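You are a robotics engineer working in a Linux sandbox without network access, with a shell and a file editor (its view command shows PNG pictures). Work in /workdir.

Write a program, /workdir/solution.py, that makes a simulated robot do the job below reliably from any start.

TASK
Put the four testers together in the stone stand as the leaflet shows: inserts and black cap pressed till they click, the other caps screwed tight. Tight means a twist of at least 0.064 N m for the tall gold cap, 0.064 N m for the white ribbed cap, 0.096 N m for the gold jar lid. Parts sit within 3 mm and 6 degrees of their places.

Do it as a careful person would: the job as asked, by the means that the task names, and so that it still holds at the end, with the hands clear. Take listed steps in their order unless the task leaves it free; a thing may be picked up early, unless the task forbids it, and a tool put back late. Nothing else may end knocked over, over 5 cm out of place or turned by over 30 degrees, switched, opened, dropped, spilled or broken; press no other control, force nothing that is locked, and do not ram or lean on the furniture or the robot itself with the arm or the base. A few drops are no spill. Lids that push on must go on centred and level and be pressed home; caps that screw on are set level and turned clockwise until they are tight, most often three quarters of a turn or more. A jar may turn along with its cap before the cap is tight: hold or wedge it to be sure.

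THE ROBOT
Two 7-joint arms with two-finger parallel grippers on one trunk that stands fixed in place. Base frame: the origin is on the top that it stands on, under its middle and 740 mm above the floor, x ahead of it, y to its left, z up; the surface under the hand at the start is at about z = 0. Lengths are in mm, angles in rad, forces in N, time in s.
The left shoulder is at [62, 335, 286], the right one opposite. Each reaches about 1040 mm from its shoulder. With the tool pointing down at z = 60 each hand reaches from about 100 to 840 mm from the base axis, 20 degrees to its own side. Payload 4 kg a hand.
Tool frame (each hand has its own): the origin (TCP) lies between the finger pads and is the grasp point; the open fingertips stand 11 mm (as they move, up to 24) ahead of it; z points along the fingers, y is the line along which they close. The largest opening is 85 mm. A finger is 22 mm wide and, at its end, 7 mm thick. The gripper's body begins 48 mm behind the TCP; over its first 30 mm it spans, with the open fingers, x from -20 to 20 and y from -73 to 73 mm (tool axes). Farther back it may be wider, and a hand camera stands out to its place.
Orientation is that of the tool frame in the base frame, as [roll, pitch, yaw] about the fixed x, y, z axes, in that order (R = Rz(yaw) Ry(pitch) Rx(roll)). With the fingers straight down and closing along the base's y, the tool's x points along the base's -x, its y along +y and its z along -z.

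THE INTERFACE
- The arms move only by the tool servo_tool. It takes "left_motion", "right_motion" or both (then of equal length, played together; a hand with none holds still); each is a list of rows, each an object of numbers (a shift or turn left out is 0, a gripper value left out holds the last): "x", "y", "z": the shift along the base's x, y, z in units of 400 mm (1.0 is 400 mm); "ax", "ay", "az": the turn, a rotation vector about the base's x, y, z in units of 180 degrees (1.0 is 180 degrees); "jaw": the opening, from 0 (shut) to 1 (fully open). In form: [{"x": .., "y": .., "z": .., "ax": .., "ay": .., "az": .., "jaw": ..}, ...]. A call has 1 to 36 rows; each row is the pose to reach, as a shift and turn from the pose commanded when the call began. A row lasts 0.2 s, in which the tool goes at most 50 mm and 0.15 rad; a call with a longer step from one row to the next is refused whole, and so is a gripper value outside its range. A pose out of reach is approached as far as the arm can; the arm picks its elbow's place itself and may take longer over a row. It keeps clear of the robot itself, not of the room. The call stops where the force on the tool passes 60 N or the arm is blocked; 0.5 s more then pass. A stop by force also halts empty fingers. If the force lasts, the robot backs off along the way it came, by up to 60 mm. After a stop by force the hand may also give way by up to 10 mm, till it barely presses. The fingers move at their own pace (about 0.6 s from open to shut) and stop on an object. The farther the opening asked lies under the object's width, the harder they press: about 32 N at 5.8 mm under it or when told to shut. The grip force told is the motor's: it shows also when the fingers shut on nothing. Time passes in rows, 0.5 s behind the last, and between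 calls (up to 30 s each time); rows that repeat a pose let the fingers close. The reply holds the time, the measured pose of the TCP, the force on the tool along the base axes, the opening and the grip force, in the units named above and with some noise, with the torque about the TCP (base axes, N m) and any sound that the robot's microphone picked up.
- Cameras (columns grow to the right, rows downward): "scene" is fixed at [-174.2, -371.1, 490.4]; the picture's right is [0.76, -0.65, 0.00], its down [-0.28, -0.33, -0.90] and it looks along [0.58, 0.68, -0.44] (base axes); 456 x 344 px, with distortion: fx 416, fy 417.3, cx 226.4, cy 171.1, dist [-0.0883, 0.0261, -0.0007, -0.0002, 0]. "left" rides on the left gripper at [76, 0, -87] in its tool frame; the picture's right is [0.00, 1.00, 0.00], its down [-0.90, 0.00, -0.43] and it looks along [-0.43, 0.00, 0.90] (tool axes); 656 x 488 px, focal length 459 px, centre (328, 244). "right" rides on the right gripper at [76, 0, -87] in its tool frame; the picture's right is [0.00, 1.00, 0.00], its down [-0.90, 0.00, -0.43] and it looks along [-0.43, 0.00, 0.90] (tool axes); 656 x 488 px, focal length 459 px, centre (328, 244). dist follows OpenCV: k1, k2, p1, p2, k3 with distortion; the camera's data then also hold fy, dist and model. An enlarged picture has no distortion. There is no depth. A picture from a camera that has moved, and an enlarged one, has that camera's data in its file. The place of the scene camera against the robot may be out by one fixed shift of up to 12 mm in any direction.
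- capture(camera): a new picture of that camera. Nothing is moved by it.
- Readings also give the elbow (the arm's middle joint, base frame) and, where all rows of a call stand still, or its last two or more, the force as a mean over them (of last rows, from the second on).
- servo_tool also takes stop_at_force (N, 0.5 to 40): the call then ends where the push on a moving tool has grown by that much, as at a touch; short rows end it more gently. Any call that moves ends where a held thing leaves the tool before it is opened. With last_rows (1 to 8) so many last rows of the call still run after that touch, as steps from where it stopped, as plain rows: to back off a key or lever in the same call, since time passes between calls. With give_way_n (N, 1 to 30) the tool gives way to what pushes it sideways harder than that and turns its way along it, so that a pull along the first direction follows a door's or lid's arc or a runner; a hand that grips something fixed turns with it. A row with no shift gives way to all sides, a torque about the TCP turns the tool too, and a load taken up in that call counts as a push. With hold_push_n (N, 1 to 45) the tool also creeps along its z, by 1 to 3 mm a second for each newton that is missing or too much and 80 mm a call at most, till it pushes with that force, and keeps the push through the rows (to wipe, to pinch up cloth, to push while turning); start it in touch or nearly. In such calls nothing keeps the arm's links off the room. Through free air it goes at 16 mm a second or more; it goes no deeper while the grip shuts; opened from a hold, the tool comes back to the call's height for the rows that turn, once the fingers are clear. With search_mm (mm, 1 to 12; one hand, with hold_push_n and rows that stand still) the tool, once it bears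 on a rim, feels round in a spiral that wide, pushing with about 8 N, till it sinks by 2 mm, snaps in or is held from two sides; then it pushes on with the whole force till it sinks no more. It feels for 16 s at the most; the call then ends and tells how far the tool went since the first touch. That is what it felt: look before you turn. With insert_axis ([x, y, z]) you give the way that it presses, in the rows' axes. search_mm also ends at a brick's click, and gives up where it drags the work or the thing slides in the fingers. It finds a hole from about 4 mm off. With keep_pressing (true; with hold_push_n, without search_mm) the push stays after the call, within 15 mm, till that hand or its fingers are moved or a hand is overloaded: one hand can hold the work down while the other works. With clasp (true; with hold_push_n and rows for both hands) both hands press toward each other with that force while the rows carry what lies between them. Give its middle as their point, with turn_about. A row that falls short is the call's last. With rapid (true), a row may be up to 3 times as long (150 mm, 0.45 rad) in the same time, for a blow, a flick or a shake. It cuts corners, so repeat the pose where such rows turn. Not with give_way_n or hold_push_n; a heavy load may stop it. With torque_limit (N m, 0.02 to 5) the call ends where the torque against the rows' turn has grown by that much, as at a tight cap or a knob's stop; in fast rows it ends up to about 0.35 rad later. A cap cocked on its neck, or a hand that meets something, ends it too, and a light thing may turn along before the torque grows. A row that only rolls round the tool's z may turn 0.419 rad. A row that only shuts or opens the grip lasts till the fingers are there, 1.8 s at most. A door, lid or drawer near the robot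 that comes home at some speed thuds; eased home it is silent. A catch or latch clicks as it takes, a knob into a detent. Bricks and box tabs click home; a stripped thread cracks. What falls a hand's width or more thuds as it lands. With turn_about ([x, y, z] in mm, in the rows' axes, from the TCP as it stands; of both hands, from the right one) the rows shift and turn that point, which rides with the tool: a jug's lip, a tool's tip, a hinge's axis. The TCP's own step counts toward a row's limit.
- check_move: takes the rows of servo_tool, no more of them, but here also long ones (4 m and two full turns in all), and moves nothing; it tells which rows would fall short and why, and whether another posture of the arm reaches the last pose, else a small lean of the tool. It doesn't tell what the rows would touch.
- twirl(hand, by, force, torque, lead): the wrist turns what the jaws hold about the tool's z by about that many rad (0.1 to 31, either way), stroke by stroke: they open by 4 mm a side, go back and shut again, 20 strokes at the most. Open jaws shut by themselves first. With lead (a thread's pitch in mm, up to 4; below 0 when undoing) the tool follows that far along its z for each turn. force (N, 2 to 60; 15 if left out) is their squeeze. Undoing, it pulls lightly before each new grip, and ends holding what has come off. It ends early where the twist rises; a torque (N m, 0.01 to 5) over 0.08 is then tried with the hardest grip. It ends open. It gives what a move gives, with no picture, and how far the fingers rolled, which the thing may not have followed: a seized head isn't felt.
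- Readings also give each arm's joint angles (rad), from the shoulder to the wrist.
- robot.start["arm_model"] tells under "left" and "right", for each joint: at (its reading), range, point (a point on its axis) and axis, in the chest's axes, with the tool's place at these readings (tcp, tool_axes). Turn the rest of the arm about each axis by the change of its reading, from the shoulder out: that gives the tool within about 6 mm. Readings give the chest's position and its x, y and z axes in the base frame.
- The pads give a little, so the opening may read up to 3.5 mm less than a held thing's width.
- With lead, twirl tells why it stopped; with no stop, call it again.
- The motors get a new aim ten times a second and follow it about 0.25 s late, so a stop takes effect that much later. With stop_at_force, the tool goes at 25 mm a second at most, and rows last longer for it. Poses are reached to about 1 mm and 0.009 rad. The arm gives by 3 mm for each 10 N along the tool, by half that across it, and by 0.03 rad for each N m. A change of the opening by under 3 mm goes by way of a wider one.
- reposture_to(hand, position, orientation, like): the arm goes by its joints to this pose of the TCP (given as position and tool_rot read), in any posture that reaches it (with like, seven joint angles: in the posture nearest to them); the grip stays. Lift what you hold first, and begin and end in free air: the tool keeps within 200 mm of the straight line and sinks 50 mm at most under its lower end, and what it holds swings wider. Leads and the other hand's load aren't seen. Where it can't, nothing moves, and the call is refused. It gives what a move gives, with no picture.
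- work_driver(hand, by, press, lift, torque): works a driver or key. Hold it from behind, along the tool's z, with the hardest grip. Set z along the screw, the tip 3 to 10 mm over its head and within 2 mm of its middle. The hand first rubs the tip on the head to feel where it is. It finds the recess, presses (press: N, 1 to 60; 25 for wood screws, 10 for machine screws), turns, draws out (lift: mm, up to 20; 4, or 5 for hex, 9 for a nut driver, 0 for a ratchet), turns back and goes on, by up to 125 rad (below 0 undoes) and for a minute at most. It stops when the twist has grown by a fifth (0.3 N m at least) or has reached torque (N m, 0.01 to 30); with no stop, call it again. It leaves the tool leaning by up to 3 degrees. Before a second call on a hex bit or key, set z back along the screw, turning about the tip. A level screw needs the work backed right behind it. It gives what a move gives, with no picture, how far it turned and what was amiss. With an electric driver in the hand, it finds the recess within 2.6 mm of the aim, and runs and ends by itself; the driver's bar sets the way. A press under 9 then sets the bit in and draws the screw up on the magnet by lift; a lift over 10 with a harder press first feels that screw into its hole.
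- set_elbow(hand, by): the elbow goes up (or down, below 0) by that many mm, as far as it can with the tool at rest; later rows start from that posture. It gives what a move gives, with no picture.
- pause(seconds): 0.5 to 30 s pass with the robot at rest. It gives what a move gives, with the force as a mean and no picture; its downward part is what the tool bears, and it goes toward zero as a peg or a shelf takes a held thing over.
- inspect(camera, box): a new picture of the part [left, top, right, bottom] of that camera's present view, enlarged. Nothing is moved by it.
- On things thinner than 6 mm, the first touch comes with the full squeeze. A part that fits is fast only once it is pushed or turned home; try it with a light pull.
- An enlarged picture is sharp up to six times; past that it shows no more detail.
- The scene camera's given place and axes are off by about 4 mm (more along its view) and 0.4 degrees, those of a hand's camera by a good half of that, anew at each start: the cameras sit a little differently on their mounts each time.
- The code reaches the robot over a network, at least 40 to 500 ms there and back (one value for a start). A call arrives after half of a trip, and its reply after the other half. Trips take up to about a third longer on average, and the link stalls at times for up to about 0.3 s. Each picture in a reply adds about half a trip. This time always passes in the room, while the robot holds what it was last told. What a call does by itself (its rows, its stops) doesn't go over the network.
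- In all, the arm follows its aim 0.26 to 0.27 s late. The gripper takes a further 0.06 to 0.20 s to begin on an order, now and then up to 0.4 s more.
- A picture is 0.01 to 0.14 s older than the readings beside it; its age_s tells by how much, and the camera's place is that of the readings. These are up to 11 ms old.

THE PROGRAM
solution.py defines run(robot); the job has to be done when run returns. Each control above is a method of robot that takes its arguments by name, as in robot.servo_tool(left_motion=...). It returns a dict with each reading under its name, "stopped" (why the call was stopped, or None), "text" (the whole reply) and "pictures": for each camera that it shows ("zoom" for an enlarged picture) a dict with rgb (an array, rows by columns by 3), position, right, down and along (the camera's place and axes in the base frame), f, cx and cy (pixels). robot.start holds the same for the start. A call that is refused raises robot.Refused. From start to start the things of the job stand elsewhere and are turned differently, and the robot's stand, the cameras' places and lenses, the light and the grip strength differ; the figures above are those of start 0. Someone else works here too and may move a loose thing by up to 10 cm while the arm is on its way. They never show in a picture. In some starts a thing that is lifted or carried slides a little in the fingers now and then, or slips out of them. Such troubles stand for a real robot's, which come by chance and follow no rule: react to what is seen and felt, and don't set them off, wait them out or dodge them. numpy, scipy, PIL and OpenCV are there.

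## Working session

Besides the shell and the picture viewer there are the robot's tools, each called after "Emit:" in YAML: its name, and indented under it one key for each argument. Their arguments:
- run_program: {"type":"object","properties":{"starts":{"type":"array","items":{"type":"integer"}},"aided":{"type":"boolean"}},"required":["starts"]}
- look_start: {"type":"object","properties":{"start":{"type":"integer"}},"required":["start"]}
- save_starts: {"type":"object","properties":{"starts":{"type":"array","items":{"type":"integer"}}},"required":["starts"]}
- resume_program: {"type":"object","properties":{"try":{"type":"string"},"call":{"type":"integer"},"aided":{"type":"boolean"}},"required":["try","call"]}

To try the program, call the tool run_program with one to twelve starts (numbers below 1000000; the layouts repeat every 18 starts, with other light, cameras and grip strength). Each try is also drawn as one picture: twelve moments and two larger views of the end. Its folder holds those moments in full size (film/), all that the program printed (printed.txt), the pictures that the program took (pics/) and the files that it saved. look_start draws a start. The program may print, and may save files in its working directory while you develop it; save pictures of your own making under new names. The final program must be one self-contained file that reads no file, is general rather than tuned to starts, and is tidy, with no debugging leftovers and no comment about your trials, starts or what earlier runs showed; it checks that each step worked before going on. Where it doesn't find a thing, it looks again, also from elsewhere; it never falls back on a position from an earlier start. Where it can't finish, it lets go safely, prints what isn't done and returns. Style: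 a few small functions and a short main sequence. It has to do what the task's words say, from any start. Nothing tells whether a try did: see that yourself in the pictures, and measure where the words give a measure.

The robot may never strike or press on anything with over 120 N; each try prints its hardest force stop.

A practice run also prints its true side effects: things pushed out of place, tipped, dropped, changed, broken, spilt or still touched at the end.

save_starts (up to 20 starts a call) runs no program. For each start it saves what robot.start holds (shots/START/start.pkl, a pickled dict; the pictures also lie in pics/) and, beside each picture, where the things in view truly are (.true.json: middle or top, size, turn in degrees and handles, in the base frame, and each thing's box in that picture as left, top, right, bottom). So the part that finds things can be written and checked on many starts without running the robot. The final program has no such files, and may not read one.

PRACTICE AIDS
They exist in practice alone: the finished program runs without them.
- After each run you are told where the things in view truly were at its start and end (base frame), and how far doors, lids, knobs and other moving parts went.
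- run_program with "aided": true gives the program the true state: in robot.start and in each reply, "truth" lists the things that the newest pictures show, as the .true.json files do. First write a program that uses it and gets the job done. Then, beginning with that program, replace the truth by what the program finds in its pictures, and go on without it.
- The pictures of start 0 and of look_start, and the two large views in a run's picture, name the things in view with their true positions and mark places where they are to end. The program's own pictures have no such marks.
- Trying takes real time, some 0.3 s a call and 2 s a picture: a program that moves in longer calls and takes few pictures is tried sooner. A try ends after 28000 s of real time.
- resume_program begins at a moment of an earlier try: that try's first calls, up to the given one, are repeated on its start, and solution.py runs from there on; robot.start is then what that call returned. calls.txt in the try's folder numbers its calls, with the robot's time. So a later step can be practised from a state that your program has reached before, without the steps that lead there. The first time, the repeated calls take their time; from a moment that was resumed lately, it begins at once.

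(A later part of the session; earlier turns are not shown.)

View /workdir/tmp/scenes0.png

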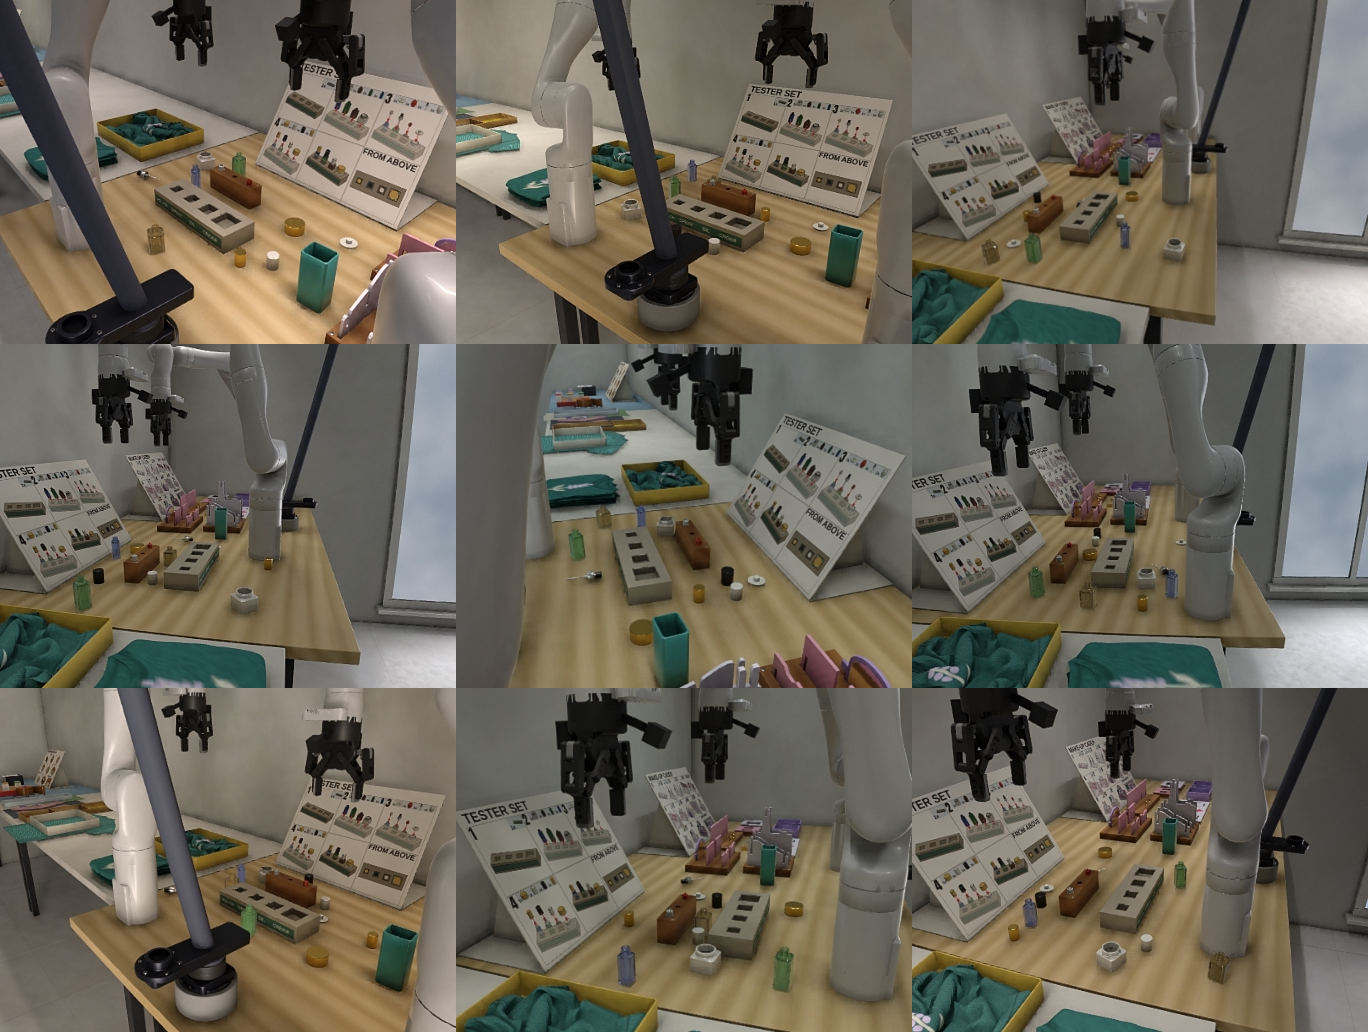

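```bash
cd /workdir; cat > tmp/tab.py <<'E'
import json,pickle
T={}
for s in range(18):
    th={}
    for c in ('scene','left','right'):
        for t in json.load(open(f'shots/{s}/pics/000_{c}.true.json'))['things']:
            th[t['name']]=t
    T[s]=th
names=sorted({n for s in T for n in T[s]})
for n in names:
    print(n)
    for s in T:
        if n in T[s]:
            t=T[s][n]; print('   ',s,t.get('centre'),t.get('size'),t.get('yaw'),t.get('tilt'),{k:v for k,v in t.items() if k not in('name','centre','size','yaw','tilt','box','foot_top_z','corners')})
for s in range(18):
    d=pickle.load(open(f'shots/{s}/start.pkl','rb'))
    print(s,d['left_position'],d['right_position'],d['left_joint angles'],d['chest position'],d['pictures']['scene']['position'],d['pictures']['left']['f'],d['pictures']['left']['rgb'].shape,d['pictures']['scene']['rgb'].shape)
E
python3 tmp/tab.py
```

```text
arched mirror
    3 [440.0, 42.0, 43.0] [112.0, 6.0, 74.0] -90.0 0 {}
black spray cap
    1 [189.0, 151.0, 16.0] [25.0, 25.0, 31.0] 80.0 0 {}
    2 [500.0, 450.0, 16.0] [25.0, 25.0, 31.0] 52.0 0 {}
    3 [428.0, 598.0, 16.0] [25.0, 25.0, 31.0] -3.0 0 {}
    4 [433.0, 83.0, 16.0] [25.0, 25.0, 31.0] -34.0 0 {}
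    5 [367.0, -99.0, 16.0] [25.0, 25.0, 31.0] -156.0 0 {}
    6 [501.0, 181.0, 16.0] [25.0, 25.0, 31.0] 120.0 0 {}
    7 [355.0, 74.0, 16.0] [25.0, 25.0, 31.0] -101.0 0 {}
    8 [481.0, 312.0, 16.0] [25.0, 25.0, 31.0] 178.0 0 {}
    9 [489.0, 196.0, 16.0] [25.0, 25.0, 31.0] -83.0 0 {}
    10 [348.0, 131.0, 16.0] [25.0, 25.0, 31.0] -174.0 0 {}
    11 [451.0, 164.0, 16.0] [25.0, 25.0, 31.0] 45.0 0 {}
    12 [182.0, -100.0, 16.0] [25.0, 25.0, 31.0] 42.0 0 {}
    13 [496.0, 186.0, 16.0] [25.0, 25.0, 31.0] -40.0 0 {}
    14 [201.0, 272.0, 16.0] [25.0, 25.0, 31.0] 30.0 0 {}
    15 [342.0, -40.0, 16.0] [25.0, 25.0, 31.0] -124.0 0 {}
    16 [482.0, 84.0, 16.0] [25.0, 25.0, 31.0] 151.0 0 {}
    17 [386.0, 45.0, 16.0] [25.0, 25.0, 31.0] 130.0 0 {}
brush cup
    0 [266.0, -80.0, 50.0] [48.0, 38.0, 100.0] -85.0 0 {}
    4 [266.0, -130.0, 50.0] [48.0, 38.0, 100.0] -85.0 0 {}
    5 [266.0, -180.0, 50.0] [48.0, 38.0, 100.0] -85.0 0 {}
    6 [266.0, -180.0, 50.0] [48.0, 38.0, 100.0] -85.0 0 {}
    7 [266.0, -130.0, 50.0] [48.0, 38.0, 100.0] -85.0 0 {}
    8 [266.0, -80.0, 50.0] [48.0, 38.0, 100.0] -85.0 0 {}
    9 [266.0, -80.0, 50.0] [48.0, 38.0, 100.0] -85.0 0 {}
    10 [266.0, -180.0, 50.0] [48.0, 38.0, 100.0] -85.0 0 {}
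    11 [266.0, -80.0, 50.0] [48.0, 38.0, 100.0] -85.0 0 {}
    12 [266.0, -180.0, 50.0] [48.0, 38.0, 100.0] -85.0 0 {}
    13 [266.0, -80.0, 50.0] [48.0, 38.0, 100.0] -85.0 0 {}
    14 [266.0, -130.0, 50.0] [48.0, 38.0, 100.0] -85.0 0 {}
    15 [266.0, -180.0, 50.0] [48.0, 38.0, 100.0] -85.0 0 {}
    16 [266.0, -180.0, 50.0] [48.0, 38.0, 100.0] -85.0 0 {}
    17 [266.0, -80.0, 50.0] [48.0, 38.0, 100.0] -85.0 0 {}
folded teal t-shirt
    1 [186.0, 597.0, 10.0] [189.0, 229.0, 21.0] -91.0 0 {}
gold jar lid
    0 [396.0, 75.0, 11.0] [42.0, 42.0, 21.0] 23.0 0 {}
    1 [318.0, -75.0, 11.0] [42.0, 42.0, 21.0] 25.0 0 {}
    2 [201.0, 359.0, 11.0] [42.0, 42.0, 21.0] -180.0 0 {}
    3 [434.0, 367.0, 11.0] [42.0, 42.0, 21.0] 55.0 0 {}
    4 [244.0, -28.0, 11.0] [42.0, 42.0, 21.0] -60.0 0 {}
    5 [356.0, 73.0, 11.0] [42.0, 42.0, 21.0] -89.0 0 {}
    6 [221.0, -54.0, 11.0] [42.0, 42.0, 21.0] -112.0 0 {}
    7 [182.0, 63.0, 11.0] [42.0, 42.0, 21.0] 79.0 0 {}
    8 [441.0, 8.0, 11.0] [42.0, 42.0, 21.0] 134.0 0 {}
    9 [366.0, 16.0, 11.0] [42.0, 42.0, 21.0] -180.0 0 {}
    10 [164.0, 225.0, 11.0] [42.0, 42.0, 21.0] -91.0 0 {}
    11 [396.0, 54.0, 11.0] [42.0, 42.0, 21.0] -86.0 0 {}
    12 [251.0, -62.0, 11.0] [42.0, 42.0, 21.0] -150.0 0 {}
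    13 [367.0, -18.0, 11.0] [42.0, 42.0, 21.0] 51.0 0 {}
    14 [101.0, 207.0, 11.0] [42.0, 42.0, 21.0] -31.0 0 {}
    15 [163.0, 186.0, 11.0] [42.0, 42.0, 21.0] 113.0 0 {}
    16 [131.0, 144.0, 11.0] [42.0, 42.0, 21.0] 87.0 0 {}
    17 [126.0, 229.0, 11.0] [42.0, 42.0, 21.0] 57.0 0 {}
inner lid
    0 [442.0, -25.0, 7.0] [34.0, 34.0, 14.0] 132.0 0 {}
    1 [440.0, -66.0, 7.0] [34.0, 34.0, 14.0] -64.0 0 {}
    2 [418.0, 702.0, 7.0] [34.0, 34.0, 14.0] 159.0 0 {}
    4 [490.0, 68.0, 7.0] [34.0, 34.0, 14.0] 78.0 0 {}
    5 [93.0, -57.0, 7.0] [34.0, 34.0, 14.0] -47.0 0 {}
    6 [359.0, 38.0, 7.0] [34.0, 34.0, 14.0] -106.0 0 {}
    7 [411.0, 34.0, 7.0] [34.0, 34.0, 14.0] 92.0 0 {}
    8 [506.0, 243.0, 7.0] [34.0, 34.0, 14.0] 148.0 0 {}
    9 [188.0, 186.0, 7.0] [34.0, 34.0, 14.0] 20.0 0 {}
    10 [422.0, -48.0, 7.0] [34.0, 34.0, 14.0] -75.0 0 {}
    11 [295.0, 29.0, 7.0] [34.0, 34.0, 14.0] -114.0 0 {}
    12 [431.0, -97.0, 7.0] [34.0, 34.0, 14.0] 85.0 0 {}
    13 [190.0, 121.0, 7.0] [34.0, 34.0, 14.0] 67.0 0 {}
    14 [241.0, -58.0, 7.0] [34.0, 34.0, 14.0] 26.0 0 {}
    15 [405.0, -21.0, 7.0] [34.0, 34.0, 14.0] 115.0 0 {}
    16 [427.0, 305.0, 7.0] [34.0, 34.0, 14.0] 158.0 0 {}
    17 [125.0, 402.0, 7.0] [34.0, 34.0, 14.0] -161.0 0 {}
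left post wall
    2 [278.0, 51.0, 90.0] [10.0, 116.0, 168.0] -90.0 0 {}
pocket divider
    0 [446.0, -160.0, 42.0] [72.0, 5.0, 72.0] 90.0 0 {}
    2 [446.0, 44.0, 42.0] [72.0, 5.0, 72.0] -90.0 0 {}
    3 [396.0, -6.0, 42.0] [72.0, 5.0, 72.0] -90.0 0 {}
    8 [446.0, -160.0, 42.0] [72.0, 5.0, 72.0] 90.0 0 {}
    9 [446.0, -160.0, 42.0] [72.0, 5.0, 72.0] 90.0 0 {}
    10 [446.0, -260.0, 42.0] [72.0, 5.0, 72.0] 90.0 0 {}
    11 [446.0, -160.0, 42.0] [72.0, 5.0, 72.0] 90.0 0 {}
    13 [446.0, -160.0, 42.0] [72.0, 5.0, 72.0] 90.0 0 {}
    14 [446.0, -210.0, 42.0] [72.0, 5.0, 72.0] 90.0 0 {}
    15 [446.0, -260.0, 42.0] [72.0, 5.0, 72.0] 90.0 0 {}
    16 [446.0, -260.0, 42.0] [72.0, 5.0, 72.0] 90.0 0 {}
    17 [446.0, -160.0, 42.0] [72.0, 5.0, 72.0] 90.0 0 {}
pocket front
    0 [401.0, -160.0, 32.0] [72.0, 5.0, 52.0] 90.0 0 {}
    2 [401.0, 44.0, 32.0] [72.0, 5.0, 52.0] -90.0 0 {}
    3 [351.0, 90.0, 32.0] [72.0, 5.0, 52.0] 90.0 0 {}
    8 [401.0, -160.0, 32.0] [72.0, 5.0, 52.0] 90.0 0 {}
    9 [401.0, -160.0, 32.0] [72.0, 5.0, 52.0] 90.0 0 {}
    11 [401.0, -160.0, 32.0] [72.0, 5.0, 52.0] 90.0 0 {}
    13 [401.0, -160.0, 32.0] [72.0, 5.0, 52.0] 90.0 0 {}
    15 [401.0, -260.0, 32.0] [72.0, 5.0, 52.0] 90.0 0 {}
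    17 [401.0, -160.0, 32.0] [72.0, 5.0, 52.0] 90.0 0 {}
red dripper
    0 [401.0, 217.0, 53.0] [15.0, 15.0, 20.0] -90.0 0 {}
    1 [401.0, 117.0, 53.0] [15.0, 15.0, 20.0] -90.0 0 {}
    2 [401.0, 517.0, 53.0] [15.0, 15.0, 20.0] -90.0 0 {}
    3 [351.0, 467.0, 53.0] [15.0, 15.0, 20.0] -90.0 0 {}
    4 [401.0, 167.0, 53.0] [15.0, 15.0, 20.0] -90.0 0 {}
    5 [401.0, 117.0, 53.0] [15.0, 15.0, 20.0] -90.0 0 {}
    6 [401.0, 117.0, 53.0] [15.0, 15.0, 20.0] -90.0 0 {}
    7 [401.0, 167.0, 53.0] [15.0, 15.0, 20.0] -90.0 0 {}
    8 [401.0, 217.0, 53.0] [15.0, 15.0, 20.0] -90.0 0 {}
    9 [401.0, 217.0, 53.0] [15.0, 15.0, 20.0] -90.0 0 {}
    10 [401.0, 117.0, 53.0] [15.0, 15.0, 20.0] -90.0 0 {}
    11 [401.0, 217.0, 53.0] [15.0, 15.0, 20.0] -90.0 0 {}
    12 [401.0, 117.0, 53.0] [15.0, 15.0, 20.0] -90.0 0 {}
    13 [401.0, 217.0, 53.0] [15.0, 15.0, 20.0] -90.0 0 {}
    14 [401.0, 167.0, 53.0] [15.0, 15.0, 20.0] -90.0 0 {}
    15 [401.0, 117.0, 53.0] [15.0, 15.0, 20.0] -90.0 0 {}
    16 [401.0, 117.0, 53.0] [15.0, 15.0, 20.0] -90.0 0 {}
    17 [401.0, 217.0, 53.0] [15.0, 15.0, 20.0] -90.0 0 {}
right post wall
    2 [278.0, 15.0, 90.0] [10.0, 116.0, 168.0] -90.0 0 {}
roller ball
    0 [401.0, 313.0, 54.0] [15.0, 15.0, 21.0] -90.0 0 {}
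    1 [401.0, 213.0, 54.0] [15.0, 15.0, 21.0] -90.0 0 {}
    2 [401.0, 613.0, 54.0] [15.0, 15.0, 21.0] -90.0 0 {}
    3 [351.0, 563.0, 54.0] [15.0, 15.0, 21.0] -90.0 0 {}
    4 [401.0, 263.0, 54.0] [15.0, 15.0, 21.0] -90.0 0 {}
    5 [401.0, 213.0, 54.0] [15.0, 15.0, 21.0] -90.0 0 {}
    6 [401.0, 213.0, 54.0] [15.0, 15.0, 21.0] -90.0 0 {}
    7 [401.0, 263.0, 54.0] [15.0, 15.0, 21.0] -90.0 0 {}
    8 [401.0, 313.0, 54.0] [15.0, 15.0, 21.0] -90.0 0 {}
    9 [401.0, 313.0, 54.0] [15.0, 15.0, 21.0] -90.0 0 {}
    10 [401.0, 213.0, 54.0] [15.0, 15.0, 21.0] -90.0 0 {}
    11 [401.0, 313.0, 54.0] [15.0, 15.0, 21.0] -90.0 0 {}
    12 [401.0, 213.0, 54.0] [15.0, 15.0, 21.0] -90.0 0 {}
    13 [401.0, 313.0, 54.0] [15.0, 15.0, 21.0] -90.0 0 {}
    14 [401.0, 263.0, 54.0] [15.0, 15.0, 21.0] -90.0 0 {}
    15 [401.0, 213.0, 54.0] [15.0, 15.0, 21.0] -90.0 0 {}
    16 [401.0, 213.0, 54.0] [15.0, 15.0, 21.0] -90.0 0 {}
    17 [401.0, 313.0, 54.0] [15.0, 15.0, 21.0] -90.0 0 {}
sloping side wall
    0 [278.0, -162.0, 52.0] [5.0, 116.0, 92.0] -90.0 0 {}
    8 [278.0, -162.0, 52.0] [5.0, 116.0, 92.0] -90.0 0 {}
    9 [278.0, -162.0, 52.0] [5.0, 116.0, 92.0] -90.0 0 {}
    11 [278.0, -162.0, 52.0] [5.0, 116.0, 92.0] -90.0 0 {}
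    13 [278.0, -162.0, 52.0] [5.0, 116.0, 92.0] -90.0 0 {}
spray pump
    0 [290.0, 465.0, 10.0] [20.0, 20.0, 71.0] -160.0 90 {}
    2 [348.0, 438.0, 10.0] [20.0, 20.0, 71.0] -175.0 90 {}
    3 [332.0, 242.0, 10.0] [20.0, 20.0, 71.0] -78.0 90 {}
    4 [162.0, 166.0, 10.0] [20.0, 20.0, 71.0] 89.0 90 {}
    5 [157.0, 156.0, 10.0] [20.0, 20.0, 71.0] -140.0 90 {}
    6 [197.0, 373.0, 10.0] [20.0, 20.0, 71.0] -128.0 90 {}
    7 [457.0, -72.0, 10.0] [20.0, 20.0, 71.0] 137.0 90 {}
    8 [418.0, 136.0, 10.0] [20.0, 20.0, 71.0] 156.0 90 {}
    9 [396.0, 148.0, 10.0] [20.0, 20.0, 71.0] 74.0 90 {}
    10 [475.0, 16.0, 10.0] [20.0, 20.0, 71.0] 12.0 90 {}
    11 [177.0, 253.0, 10.0] [20.0, 20.0, 71.0] -72.0 90 {}
    12 [345.0, -39.0, 10.0] [20.0, 20.0, 71.0] 137.0 90 {}
    14 [468.0, 253.0, 10.0] [20.0, 20.0, 71.0] -176.0 90 {}
    15 [276.0, 308.0, 10.0] [20.0, 20.0, 71.0] 70.0 90 {}
    16 [356.0, -142.0, 10.0] [20.0, 20.0, 71.0] 112.0 90 {}
    17 [390.0, 469.0, 10.0] [20.0, 20.0, 71.0] -144.0 90 {}
square cream jar
    0 [447.0, 434.0, 19.0] [42.0, 42.0, 37.0] 72.0 0 {}
    1 [208.0, 310.0, 19.0] [42.0, 42.0, 37.0] -29.0 0 {}
    2 [24.0, 654.0, 19.0] [42.0, 42.0, 37.0] 82.0 0 {}
    3 [78.0, 656.0, 19.0] [42.0, 42.0, 37.0] -49.0 0 {}
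    4 [371.0, 335.0, 19.0] [42.0, 42.0, 37.0] 70.0 0 {}
    5 [189.0, 228.0, 19.0] [42.0, 42.0, 37.0] 96.0 0 {}
    6 [439.0, 283.0, 19.0] [42.0, 42.0, 37.0] 66.0 0 {}
    7 [306.0, 349.0, 19.0] [42.0, 42.0, 37.0] 173.0 0 {}
    8 [252.0, 448.0, 19.0] [42.0, 42.0, 37.0] 68.0 0 {}
    9 [374.0, 409.0, 19.0] [42.0, 42.0, 37.0] 70.0 0 {}
    10 [248.0, -41.0, 19.0] [42.0, 42.0, 37.0] -56.0 0 {}
    11 [419.0, 408.0, 19.0] [42.0, 42.0, 37.0] 6.0 0 {}
    12 [103.0, 113.0, 19.0] [42.0, 42.0, 37.0] -73.0 0 {}
    13 [116.0, 216.0, 19.0] [42.0, 42.0, 37.0] 57.0 0 {}
    14 [377.0, 395.0, 19.0] [42.0, 42.0, 37.0] 23.0 0 {}
    15 [461.0, 81.0, 19.0] [42.0, 42.0, 37.0] 77.0 0 {}
    16 [182.0, 332.0, 19.0] [42.0, 42.0, 37.0] 12.0 0 {}
    17 [491.0, 442.0, 19.0] [42.0, 42.0, 37.0] 37.0 0 {}
square oil bottle
    0 [150.0, 205.0, 26.0] [30.0, 30.0, 51.0] 65.0 0 {}
    1 [450.0, 245.0, 26.0] [30.0, 30.0, 51.0] -17.0 0 {}
    2 [430.0, 772.0, 26.0] [30.0, 30.0, 51.0] -124.0 0 {}
    3 [301.0, 454.0, 26.0] [30.0, 30.0, 51.0] -90.0 0 {}
    4 [228.0, 416.0, 26.0] [30.0, 30.0, 51.0] -158.0 0 {}
    5 [306.0, 330.0, 26.0] [30.0, 30.0, 51.0] 176.0 0 {}
    6 [309.0, 285.0, 26.0] [30.0, 30.0, 51.0] 98.0 0 {}
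    7 [347.0, 216.0, 26.0] [30.0, 30.0, 51.0] 90.0 0 {}
    8 [57.0, 426.0, 26.0] [30.0, 30.0, 51.0] -107.0 0 {}
    9 [195.0, 451.0, 26.0] [30.0, 30.0, 51.0] -135.0 0 {}
    10 [333.0, 306.0, 26.0] [30.0, 30.0, 51.0] 12.0 0 {}
    11 [180.0, 190.0, 26.0] [30.0, 30.0, 51.0] 78.0 0 {}
    12 [480.0, 407.0, 26.0] [30.0, 30.0, 51.0] -28.0 0 {}
    13 [367.0, 431.0, 26.0] [30.0, 30.0, 51.0] -95.0 0 {}
    14 [422.0, 66.0, 26.0] [30.0, 30.0, 51.0] -55.0 0 {}
    15 [156.0, 255.0, 26.0] [30.0, 30.0, 51.0] 68.0 0 {}
    16 [442.0, 21.0, 26.0] [30.0, 30.0, 51.0] -161.0 0 {}
    17 [366.0, 395.0, 26.0] [30.0, 30.0, 51.0] 167.0 0 {}
square roll-on bottle
    0 [350.0, 347.0, 32.0] [22.0, 22.0, 63.0] 149.0 0 {}
    1 [491.0, 353.0, 32.0] [22.0, 22.0, 63.0] 58.0 0 {}
    2 [145.0, 640.0, 32.0] [22.0, 22.0, 63.0] -174.0 0 {}
    3 [467.0, 434.0, 32.0] [22.0, 22.0, 63.0] -59.0 0 {}
    4 [317.0, 369.0, 32.0] [22.0, 22.0, 63.0] 90.0 0 {}
    5 [131.0, 280.0, 32.0] [22.0, 22.0, 63.0] -28.0 0 {}
    6 [357.0, 302.0, 32.0] [22.0, 22.0, 63.0] 146.0 0 {}
    7 [413.0, 430.0, 32.0] [22.0, 22.0, 63.0] -5.0 0 {}
    8 [461.0, 388.0, 32.0] [22.0, 22.0, 63.0] 96.0 0 {}
    9 [463.0, 392.0, 32.0] [22.0, 22.0, 63.0] -64.0 0 {}
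    10 [68.0, 172.0, 32.0] [22.0, 22.0, 63.0] 102.0 0 {}
    11 [488.0, 388.0, 32.0] [22.0, 22.0, 63.0] 56.0 0 {}
    12 [420.0, 50.0, 32.0] [22.0, 22.0, 63.0] -169.0 0 {}
    13 [233.0, 459.0, 32.0] [22.0, 22.0, 63.0] 6.0 0 {}
    14 [171.0, 379.0, 32.0] [22.0, 22.0, 63.0] 24.0 0 {}
    15 [479.0, 253.0, 32.0] [22.0, 22.0, 63.0] -70.0 0 {}
    16 [468.0, 234.0, 32.0] [22.0, 22.0, 63.0] -25.0 0 {}
    17 [354.0, 132.0, 32.0] [22.0, 22.0, 63.0] -133.0 0 {}
square spray bottle
    0 [472.0, 330.0, 34.0] [26.0, 26.0, 67.0] -90.0 0 {}
    1 [348.0, 296.0, 34.0] [26.0, 26.0, 67.0] -121.0 0 {}
    2 [332.0, 746.0, 34.0] [26.0, 26.0, 67.0] -97.0 0 {}
    3 [391.0, 721.0, 34.0] [26.0, 26.0, 67.0] 150.0 0 {}
    4 [155.0, 267.0, 34.0] [26.0, 26.0, 67.0] 21.0 0 {}
    5 [431.0, 294.0, 34.0] [26.0, 26.0, 67.0] 48.0 0 {}
    6 [195.0, 104.0, 34.0] [26.0, 26.0, 67.0] -72.0 0 {}
    7 [176.0, 370.0, 34.0] [26.0, 26.0, 67.0] -7.0 0 {}
    8 [191.0, 120.0, 34.0] [26.0, 26.0, 67.0] 27.0 0 {}
    9 [266.0, 455.0, 34.0] [26.0, 26.0, 67.0] -114.0 0 {}
    11 [276.0, 439.0, 34.0] [26.0, 26.0, 67.0] -2.0 0 {}
    12 [361.0, 45.0, 34.0] [26.0, 26.0, 67.0] -64.0 0 {}
    13 [316.0, 399.0, 34.0] [26.0, 26.0, 67.0] 38.0 0 {}
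    14 [281.0, 355.0, 34.0] [26.0, 26.0, 67.0] 10.0 0 {}
    15 [360.0, 377.0, 34.0] [26.0, 26.0, 67.0] -11.0 0 {}
    16 [336.0, 303.0, 34.0] [26.0, 26.0, 67.0] -136.0 0 {}
    17 [199.0, 459.0, 34.0] [26.0, 26.0, 67.0] -166.0 0 {}
stone tester stand
    1 [276.0, 130.0, 20.0] [240.0, 80.0, 40.0] -90.0 0 {}
    4 [276.0, 180.0, 20.0] [240.0, 80.0, 40.0] -90.0 0 {}
    5 [276.0, 130.0, 20.0] [240.0, 80.0, 40.0] -90.0 0 {}
    6 [276.0, 130.0, 20.0] [240.0, 80.0, 40.0] -90.0 0 {}
    7 [276.0, 180.0, 20.0] [240.0, 80.0, 40.0] -90.0 0 {}
    9 [276.0, 230.0, 20.0] [240.0, 80.0, 40.0] -90.0 0 {}
    10 [276.0, 130.0, 20.0] [240.0, 80.0, 40.0] -90.0 0 {}
    11 [276.0, 230.0, 20.0] [240.0, 80.0, 40.0] -90.0 0 {}
    12 [276.0, 130.0, 20.0] [240.0, 80.0, 40.0] -90.0 0 {}
    16 [276.0, 130.0, 20.0] [240.0, 80.0, 40.0] -90.0 0 {}
    17 [276.0, 230.0, 20.0] [240.0, 80.0, 40.0] -90.0 0 {}
tall gold cap
    0 [240.0, 68.0, 15.0] [21.0, 21.0, 29.0] 91.0 0 {}
    1 [399.0, 55.0, 15.0] [21.0, 21.0, 29.0] -12.0 0 {}
    2 [459.0, 575.0, 15.0] [21.0, 21.0, 29.0] 41.0 0 {}
    3 [43.0, 432.0, 15.0] [21.0, 21.0, 29.0] -58.0 0 {}
    4 [362.0, 43.0, 15.0] [21.0, 21.0, 29.0] 174.0 0 {}
    5 [192.0, 338.0, 15.0] [21.0, 21.0, 29.0] -62.0 0 {}
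    6 [346.0, -97.0, 15.0] [21.0, 21.0, 29.0] 58.0 0 {}
    7 [505.0, 227.0, 15.0] [21.0, 21.0, 29.0] -50.0 0 {}
    8 [468.0, 441.0, 15.0] [21.0, 21.0, 29.0] 95.0 0 {}
    9 [455.0, 251.0, 15.0] [21.0, 21.0, 29.0] -168.0 0 {}
    10 [218.0, -115.0, 15.0] [21.0, 21.0, 29.0] 93.0 0 {}
    11 [487.0, 247.0, 15.0] [21.0, 21.0, 29.0] -139.0 0 {}
    12 [102.0, 248.0, 15.0] [21.0, 21.0, 29.0] -30.0 0 {}
    13 [408.0, 60.0, 15.0] [21.0, 21.0, 29.0] 149.0 0 {}
    14 [123.0, 40.0, 15.0] [21.0, 21.0, 29.0] -99.0 0 {}
    15 [347.0, 109.0, 15.0] [21.0, 21.0, 29.0] -119.0 0 {}
    16 [190.0, 173.0, 15.0] [21.0, 21.0, 29.0] 163.0 0 {}
    17 [430.0, -35.0, 15.0] [21.0, 21.0, 29.0] -45.0 0 {}
teal t-shirt
    0 [445.0, 704.0, 18.0] None None None {'top_z': 49.0}
    1 [445.0, 604.0, 18.0] None None None {'top_z': 49.0}
    4 [445.0, 654.0, 18.0] None None None {'top_z': 49.0}
    5 [445.0, 604.0, 18.0] None None None {'top_z': 49.0}
    6 [445.0, 604.0, 18.0] None None None {'top_z': 49.0}
    7 [445.0, 654.0, 18.0] None None None {'top_z': 49.0}
    10 [445.0, 604.0, 18.0] None None None {'top_z': 49.0}
    12 [445.0, 604.0, 18.0] None None None {'top_z': 49.0}
    13 [445.0, 704.0, 18.0] None None None {'top_z': 49.0}
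    14 [445.0, 654.0, 18.0] None None None {'top_z': 49.0}
tester leaflet
    3 [597.0, 474.0, 133.0] [420.0, 193.0, 265.0] -91.0 0 {}
    6 [642.0, 140.0, 133.0] [420.0, 193.0, 265.0] -92.0 0 {}
    15 [646.0, 143.0, 133.0] [420.0, 193.0, 265.0] -91.0 0 {}
    16 [643.0, 114.0, 133.0] [420.0, 193.0, 265.0] -89.0 0 {}
white ribbed cap
    0 [280.0, 25.0, 14.0] [23.0, 23.0, 27.0] 61.0 0 {}
    1 [199.0, 57.0, 14.0] [23.0, 23.0, 27.0] 167.0 0 {}
    2 [188.0, 537.0, 14.0] [23.0, 23.0, 27.0] 27.0 0 {}
    3 [302.0, 577.0, 14.0] [23.0, 23.0, 27.0] -36.0 0 {}
    4 [431.0, 32.0, 14.0] [23.0, 23.0, 27.0] -150.0 0 {}
    5 [358.0, -27.0, 14.0] [23.0, 23.0, 27.0] -142.0 0 {}
    6 [417.0, 68.0, 14.0] [23.0, 23.0, 27.0] 8.0 0 {}
    7 [345.0, 261.0, 14.0] [23.0, 23.0, 27.0] -9.0 0 {}
    8 [202.0, 388.0, 14.0] [23.0, 23.0, 27.0] -19.0 0 {}
    10 [469.0, 253.0, 14.0] [23.0, 23.0, 27.0] 11.0 0 {}
    12 [462.0, 281.0, 14.0] [23.0, 23.0, 27.0] 150.0 0 {}
    13 [175.0, 332.0, 14.0] [23.0, 23.0, 27.0] -159.0 0 {}
    14 [122.0, 132.0, 14.0] [23.0, 23.0, 27.0] 145.0 0 {}
    15 [427.0, -101.0, 14.0] [23.0, 23.0, 27.0] -46.0 0 {}
    16 [194.0, -21.0, 14.0] [23.0, 23.0, 27.0] 65.0 0 {}
    17 [492.0, 345.0, 14.0] [23.0, 23.0, 27.0] 96.0 0 {}
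yellow basket
    1 [436.0, 605.0, 23.0] [275.0, 225.0, 45.0] 90.0 0 {}
    4 [436.0, 655.0, 23.0] [275.0, 225.0, 45.0] 90.0 0 {}
    5 [436.0, 605.0, 23.0] [275.0, 225.0, 45.0] 90.0 0 {}
    7 [436.0, 655.0, 23.0] [275.0, 225.0, 45.0] 90.0 0 {}
    10 [436.0, 605.0, 23.0] [275.0, 225.0, 45.0] 90.0 0 {}
    12 [436.0, 605.0, 23.0] [275.0, 225.0, 45.0] 90.0 0 {}
    14 [436.0, 655.0, 23.0] [275.0, 225.0, 45.0] 90.0 0 {}
0 [432.0, 466.5, 284.2] [374.3, 36.6, 306.1] [0.386, 0.321, 0.995, 1.686, -0.279, 1.286, -2.477] [-0.1, 0.0, 285.9] [-174.2 -371.1  490.4] 458.9 (488, 656, 3) (344, 456, 3)
1 [450.8, 602.3, 251.7] [376.1, 10.6, 331.4] [-0.333, 0.456, 0.426, 1.482, -0.192, 1.246, -2.36] [-0.1, -0.1, 285.9] [-413.8 -388.5  447.1] 458.9 (488, 656, 3) (344, 456, 3)
2 [168.1, 662.6, 359.2] [375.1, 30.9, 350.0] [-0.855, 0.084, 0.45, 1.611, -0.037, 1.456, -1.833] [0.1, -0.0, 285.8] [ -40.8 1273.5  422.4] 458.9 (488, 656, 3) (344, 456, 3)
3 [427.8, 469.6, 328.7] [453.0, 79.0, 316.7] [0.377, 0.269, 0.979, 1.583, -0.225, 1.408, -2.52] [0.1, 0.0, 285.7] [  14.  1278.2  334.3] 458.9 (488, 656, 3) (344, 456, 3)
4 [434.2, 543.6, 279.2] [375.2, 29.1, 284.3] [-0.103, 0.342, 0.583, 1.581, -0.194, 1.278, -2.426] [-0.0, 0.2, 285.7] [ 164.9 -544.5  452. ] 458.9 (488, 656, 3) (344, 456, 3)
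5 [400.2, 423.1, 308.2] [375.5, 22.3, 351.6] [0.878, 0.41, 1.607, 1.758, -0.415, 1.414, -2.339] [0.2, 0.2, 285.6] [154.8 963.6 384.2] 458.9 (488, 656, 3) (344, 456, 3)
6 [361.6, 512.4, 357.9] [374.2, 39.2, 287.5] [-0.068, 0.093, 0.538, 1.609, -0.047, 1.452, -2.534] [-0.1, 0.0, 285.7] [-294.8 -385.7  420. ] 458.9 (488, 656, 3) (344, 456, 3)
7 [418.6, 467.0, 277.7] [375.5, 21.0, 292.1] [0.112, 0.229, 0.6, 1.731, -0.138, 1.223, -2.618] [-0.0, -0.1, 285.8] [139.5 970.8 375.3] 458.9 (488, 656, 3) (344, 456, 3)
8 [393.8, 505.2, 340.3] [373.9, 42.4, 267.7] [-0.077, 0.162, 0.494, 1.588, -0.077, 1.41, -2.564] [-0.2, 0.1, 285.9] [ 38.4 973.4 490.8] 458.9 (488, 656, 3) (344, 456, 3)
9 [440.8, 530.8, 314.8] [372.9, 50.8, 263.9] [-0.037, 0.323, 0.632, 1.496, -0.192, 1.386, -2.463] [0.1, 0.0, 285.8] [  99.2 1073.6  447.5] 458.9 (488, 656, 3) (344, 456, 3)
10 [505.0, 524.1, 256.0] [376.2, -7.5, 342.9] [0.019, 0.513, 0.7, 1.445, -0.333, 1.304, -2.436] [-0.0, -0.1, 285.8] [-430.3 -372.1  510.6] 458.9 (488, 656, 3) (344, 456, 3)
11 [413.3, 510.0, 322.0] [374.7, 34.1, 256.2] [-0.042, 0.223, 0.548, 1.583, -0.119, 1.368, -2.538] [-0.1, -0.0, 286.0] [  37.3 1090.2  404.9] 458.9 (488, 656, 3) (344, 456, 3)
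12 [492.3, 390.7, 252.4] [376.2, -4.2, 278.3] [0.354, 0.401, 0.712, 1.623, -0.276, 1.22, -2.728] [0.0, -0.2, 285.7] [ 90.2 931.  499.1] 458.9 (488, 656, 3) (344, 456, 3)
13 [407.7, 538.4, 353.2] [375.4, 25.5, 331.5] [-0.148, 0.23, 0.515, 1.47, -0.113, 1.471, -2.478] [-0.0, -0.1, 285.9] [  66.7 1037.9  451.6] 458.9 (488, 656, 3) (344, 456, 3)
14 [479.8, 571.2, 256.1] [376.2, 3.8, 309.6] [-0.208, 0.478, 0.501, 1.445, -0.232, 1.278, -2.414] [0.1, -0.2, 285.9] [-218.4 -421.5  537.9] 458.9 (488, 656, 3) (344, 456, 3)
15 [493.5, 386.7, 328.7] [455.1, -66.2, 277.2] [0.572, 0.431, 1.089, 1.447, -0.38, 1.491, -2.632] [0.0, 0.0, 285.9] [ 19.9 815.  492.5] 458.9 (488, 656, 3) (344, 456, 3)
16 [358.8, 287.5, 353.8] [376.0, -13.5, 332.5] [-1.026, 0.602, -1.911, 1.705, 0.565, 1.648, 2.241] [0.1, 0.0, 285.9] [-299.9 -456.7  482.1] 458.9 (488, 656, 3) (344, 456, 3)
17 [363.6, 525.4, 352.7] [371.4, 59.3, 278.7] [-0.159, 0.115, 0.478, 1.599, -0.054, 1.44, -2.499] [-0.2, 0.0, 285.7] [  83.7 1002.6  331.1] 458.9 (488, 656, 3) (344, 456, 3)
```

```bash
cd /workdir; mkdir -p dev; cat > dev/base.py <<'E'
import numpy as np, cv2, pickle
from scipy.spatial.transform import Rotation as Rot

def down(yaw=0.0, tilt=0.0):
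    """tool pointing down; yaw 0 = start pose; tilt>0 leans the fingers along the camera's view"""
    return Rot.from_euler('z', yaw) * Rot.from_euler('y', -tilt) * Rot.from_euler('xyz', [np.pi, 0, np.pi])

class Arm:
    def __init__(s, robot, side):
        s.robot, s.side, s.r = robot, side, robot.start
    @property
    def pos(s): return np.array(s.r[s.side+'_position'], float)
    @property
    def rot(s): return Rot.from_euler('xyz', s.r[s.side+'_tool_rot'])
    def rows(s, pos, rot=None, jaw=None, step=45., turn=0.14):
        d = np.array(pos, float) - s.pos
        w = np.zeros(3) if rot is None else (rot * s.rot.inv()).as_rotvec()
        n = int(max(1, np.ceil(np.linalg.norm(d)/step), np.ceil(np.linalg.norm(w)/turn)))
        out=[]
        for i in range(1, n+1):
            k=i/n
            row = dict(zip('xyz', (d*k/400).tolist())); row.update(zip(('ax','ay','az'), (w*k/np.pi).tolist()))
            if jaw is not None: row['jaw']=jaw/85.
            out.append(row)
        return out
    def servo(s, rows, **kw):
        s.r = s.robot.servo_tool(**{s.side+'_motion': rows}, **kw)
        return s.r
    def go(s, pos, rot=None, jaw=None, step=45., turn=0.14, **kw):
        return s.servo(s.rows(pos, rot, jaw, step, turn), **kw)
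E
cat dev/base.py > solution.py; cat >> solution.py <<'E'

def run(robot):
    L=Arm(robot,'left'); R=Arm(robot,'right')
    r=R.go([375,-200,330]); print(r['text']); print(r.keys(), r['pictures'].keys())
    r=L.go([440,240,300], down(0,0.45)); print(r['text'])
    r=robot.capture(camera='left'); print(r['text']); print(r.keys())
    r=L.go([380,240,340], down(0,0.45))
    r=robot.capture(camera='left')
    for box in ([0,120,230,300],[210,120,440,300],[420,120,650,300],[0,260,230,440],[210,260,440,440],[420,260,650,440]):
        r=robot.inspect(camera='left',box=box); print(r['text']); print({k:(v if k!='rgb' else v.shape) for k,v in r['pictures']['zoom'].items()})
    r=L.go([300,230,300], down(0,-0.45))
    r=robot.capture(camera='left')
E
```

```text
(no output)
```

Emit:
run_program:
  starts: [0]
  aided: true

```text
start 0: the program ran to its end; ended at 12 s after 13 calls; force stops 0; side effects: none; picture: runs/003_start0/film.png
truly, at the start (base frame, mm): square roll-on bottle middle [350.0, 347.0, 32.0], turned 149.0 degrees; square spray bottle middle [472.0, 330.0, 34.0], turned -90.0 degrees; square oil bottle middle [150.0, 205.0, 26.0], turned 65.0 degrees; square cream jar middle [447.0, 434.0, 19.0], turned 72.0 degrees; roller ball middle [401.0, 313.0, 54.0], turned -90.0 degrees; tall gold cap middle [240.0, 68.0, 15.0], turned 91.0 degrees; spray pump middle [290.0, 465.0, 10.0], turned -160.0 degrees; red dripper middle [401.0, 217.0, 53.0], turned -90.0 degrees; white ribbed cap middle [280.0, 25.0, 14.0], turned 61.0 degrees; inner lid middle [442.0, -25.0, 7.0], turned 132.0 degrees; gold jar lid middle [396.0, 75.0, 11.0], turned 23.0 degrees; brush cup middle [266.0, -80.0, 50.0], turned -85.0 degrees; pocket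 divider middle [446.0, -160.0, 42.0], turned 90.0 degrees; pocket front middle [401.0, -160.0, 32.0], turned 90.0 degrees; sloping side wall middle [278.0, -162.0, 52.0], turned -90.0 degrees; teal t-shirt middle [445.0, 704.0, 18.0]
truly, at the end (base frame, mm): square roll-on bottle middle [350.0, 347.0, 32.0], turned 149.0 degrees; square spray bottle middle [472.0, 330.0, 34.0], turned -90.0 degrees; square oil bottle middle [150.0, 205.0, 26.0], turned 65.0 degrees; square cream jar middle [447.0, 434.0, 19.0], turned 72.0 degrees; roller ball middle [401.0, 313.0, 54.0], turned -90.0 degrees; tall gold cap middle [240.0, 68.0, 15.0], turned 91.0 degrees; spray pump middle [290.0, 465.0, 10.0], turned -160.0 degrees; black spray cap middle [72.0, 71.0, 16.0], turned 176.0 degrees; red dripper middle [401.0, 217.0, 53.0], turned -90.0 degrees; white ribbed cap middle [280.0, 25.0, 14.0], turned 61.0 degrees; inner lid middle [442.0, -25.0, 7.0], turned 132.0 degrees; gold jar lid middle [396.0, 75.0, 11.0], turned 23.0 degrees; stone tester stand middle [276.0, 230.0, 20.0], turned -90.0 degrees; left post wall middle [278.0, -249.0, 90.0], turned -90.0 degrees; right post wall middle [278.0, -285.0, 90.0], turned -90.0 degrees; pocket divider middle [446.0, -160.0, 42.0], turned 90.0 degrees
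ger_force: 0.1
left_joint angles: [1.674, 0.675, 2.119, 2.072, -0.843, 1.124, -2.45]
left_elbow: [51.9, 61.9, 610.5]
right_position: [373.7, -200.0, 330.7]
right_tool_rot: [3.141, 0.0, -3.141]
right_wrist_force: [0.2, -0.2, 0.8]
right_wrist_torque: [0.0, -0.01, -0.01]
right_grip_width: 85.1
right_finger_force: 0.1
right_joint angles: [0.463, 0.075, 0.08, 1.705, -0.007, 1.361, 2.759]
right_elbow: [90.4, -322.2, 705.7]
left joints allow a turn about the tool's z of: [6.283, -0.873]
chest position: [-0.1, 0.0, 285.9]
chest axes: [[1.0, 0.0, 0.0], [0.0, 1.0, 0.0], [0.0, 0.0, 1.0]]
taken
dict_keys(['stopped', 'text', 'taken', 'truth', 'pictures'])
2.71 times; it has an f, cx and cy of its own
{'position': array([271.8, 240.2, 384.1]), 'right': array([-1.1e-03,  1.0e+00,  1.0e-04]), 'down': array([6.250e-01, 6.000e-04, 7.807e-01]), 'along': array([ 0.7807,  0.0009, -0.625 ]), 'f': 1244.1, 'cx': 889.2, 'cy': 336.2, 'age_s': 0.096, 'rgb': (488, 656, 3)}
2.71 times; it has an f, cx and cy of its own
{'position': array([271.8, 240.2, 384.1]), 'right': array([-1.e-03,  1.e+00, -1.e-04]), 'down': array([6.252e-01, 6.000e-04, 7.805e-01]), 'along': array([ 0.7805,  0.0008, -0.6252]), 'f': 1244.1, 'cx': 336.1, 'cy': 336.2, 'age_s': 0.095, 'rgb': (488, 656, 3)}
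2.71 times; it has an f, cx and cy of its own
{'position': array([271.8, 240.2, 384.1]), 'right': array([-9.e-04,  1.e+00, -2.e-04]), 'down': array([6.252e-01, 7.000e-04, 7.805e-01]), 'along': array([ 7.805e-01,  6.000e-04, -6.252e-01]), 'f': 1244.1, 'cx': -233.2, 'cy': 336.2, 'age_s': 0.08, 'rgb': (488, 656, 3)}
2.71 times; it has an f, cx and cy of its own
{'position': array([271.8, 240.2, 384.1]), 'right': array([-1.e-03,  1.e+00, -3.e-04]), 'down': array([0.6252, 0.0008, 0.7805]), 'along': array([ 7.805e-01,  6.000e-04, -6.252e-01]), 'f': 1244.1, 'cx': 889.2, 'cy': -43.4, 'age_s': 0.099, 'rgb': (488, 656, 3)}
2.71 times; it has an f, cx and cy of its own
{'position': array([271.8, 240.2, 384.1]), 'right': array([-1.e-03,  1.e+00, -3.e-04]), 'down': array([0.6252, 0.0008, 0.7805]), 'along': array([ 7.805e-01,  6.000e-04, -6.252e-01]), 'f': 1244.1, 'cx': 336.1, 'cy': -43.4, 'age_s': 0.084, 'rgb': (488, 656, 3)}
2.71 times; it has an f, cx and cy of its own
{'position': array([271.8, 240.1, 384.1]), 'right': array([-1.e-03,  1.e+00, -2.e-04]), 'down': array([0.6252, 0.0008, 0.7805]), 'along': array([ 7.805e-01,  7.000e-04, -6.252e-01]), 'f': 1244.1, 'cx': -233.2, 'cy': -43.4, 'age_s': 0.079, 'rgb': (488, 656, 3)}
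```

```bash
cd /workdir; ls -R runs/003_start0 | head -80; head -c 2500 runs/003_start0/printed.txt; cat runs/003_start0/calls.txt
```

```text
runs/003_start0:
calls.txt
film
film.png
pics
printed.txt
solution.py

runs/003_start0/film:
00_0s.png
01_0s.png
02_5s.png
03_5s.png
04_5s.png
05_5s.png
06_11s.png
07_11s.png
08_11s.png
09_11s.png
10_12s.png
11_12s.png

runs/003_start0/pics:
000_left.json
000_left.png
000_right.json
000_right.png
000_scene.json
000_scene.png
004_left.json
004_left.png
006_left.json
006_left.png
007_zoom.json
007_zoom.png
008_zoom.json
008_zoom.png
009_zoom.json
009_zoom.png
010_zoom.json
010_zoom.png
011_zoom.json
011_zoom.png
012_zoom.json
012_zoom.png
015_left.json
015_left.png
t: 2.1
left_position: [432.0, 466.4, 284.2]
left_tool_rot: [-3.141, 0.0, -3.141]
left_wrist_force: [1.0, -0.2, 0.3]
left_wrist_torque: [-0.04, 0.01, -0.01]
left_grip_width: 85.2
left_finger_force: 0.0
left_joint angles: [0.386, 0.321, 0.995, 1.686, -0.279, 1.286, -2.477]
left_elbow: [190.3, 285.1, 683.7]
right_position: [373.8, -199.7, 330.8]
right_tool_rot: [3.14, 0.0, -3.141]
right_wrist_force: [0.7, -0.9, -0.2]
right_wrist_torque: [0.01, 0.0, 0.02]
right_grip_width: 85.1
right_finger_force: 0.1
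right_joint angles: [0.463, 0.073, 0.08, 1.705, -0.009, 1.361, 2.761]
right_elbow: [90.4, -322.2, 705.7]
right joints allow a turn about the tool's z of: [5.76, -0.175]
chest position: [-0.1, 0.0, 285.9]
chest axes: [[1.0, -0.0001, 0.0], [0.0001, 1.0, 0.0], [0.0, 0.0, 1.0]]
dict_keys(['stopped', 'text', 't', 'left_position', 'left_tool_rot', 'left_wrist_force', 'left_wrist_torque', 'left_grip_width', 'left_finger_force', 'left_joint angles', 'left_elbow', 'right_position', 'right_tool_rot', 'right_wrist_force', 'right_wrist_torque', 'right_grip_width', 'right_finger_force', 'right_joint angles', 'right_elbow', "right joints allow a turn about the tool's z of", 'chest position', 'chest axes', 'truth', 'pictures']) dict_keys([])
t: 5.3
left_position: [439.5, 239.9, 300.2]
left_tool_rot: [3.14, 0.447, -3.14]
left_wrist_force: [0.1, 0.4, -0.6]
left_wrist_torque: [0.02, 0.02, -0.03]
left_grip_width: 85.2
left_finger_force: 0.1
left_joint angles: [1.674, 0.675, 2.119, 2.072, -0.843, 1.124, -2.45]
left_elbow: [51.9, 61.9, 610.5]
right_position: [373.7, -200.0, 330.7]
right_tool_rot: [3.141, 0.0, -3.141]
right_wrist_force: [0.2, -0.2, 0.8]
right_wrist_torque: [0.0, -0.01, -0.01]
right_grip_width: 85.1
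right_finger_force: 0.1
right_joint angles: [0.463, 0.075, 0.08, 1.705, -0.007, 1.361, 2.759]
right_elbow: [90.4, -322.2, 705.7]
left joints allow a turn about the tool's z of: [6.283, -0.873]
chest position: [-0.1, 0.0, 285.9]
chest axes: [[1.0, 0.0, 0.0], [0.0, 1.0, 0.0], [0.0, 0.0, 1.0]]
taken
dict_keys(['stopped', 'text', 'taken', 'truth', 'pictures'])
2.71 times; it has an f, cx and cy of its own
{'position': array([271.8, 240.2, 384.1]), 'right': array([-1.1e-03,  1.0e+00,  1.0e-04]), 'down': array([6.250e-01, 6.000e-04, 7.807e-01]), 'along': array([ 0.7807,  0.0009, -0.625 ]), 'f': 1244.1, 'cx': 889.2, 'cy': 336.2, 'age_s': 0.096, 'rgb': (488, 656, 3)}
2.71 times; it has an f, cx and cy of its own
{'position': array([271.8, 240.2, 384.1]), 'right': array([-1.e-03,  11 2.1 s servo_tool
2 5.3 s servo_tool
3 5.5 s capture
4 6.8 s servo_tool
5 7.0 s capture
6 7.3 s inspect
7 7.6 s inspect
8 7.9 s inspect
9 8.2 s inspect
10 8.5 s inspect
11 8.9 s inspect
12 11.1 s servo_tool
13 11.3 s capture
```

```bash
cd /workdir; python3 -c "
from PIL import Image
W=Image.new('RGB',(656*3,488*2))
for i in range(6):
    W.paste(Image.open(f'runs/003_start0/pics/{7+i:03d}_zoom.png'),(656*(i%3),488*(i//3)))
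W.rotate(180).save('tmp/leaf.png')
"
```

```text
(no output)
```

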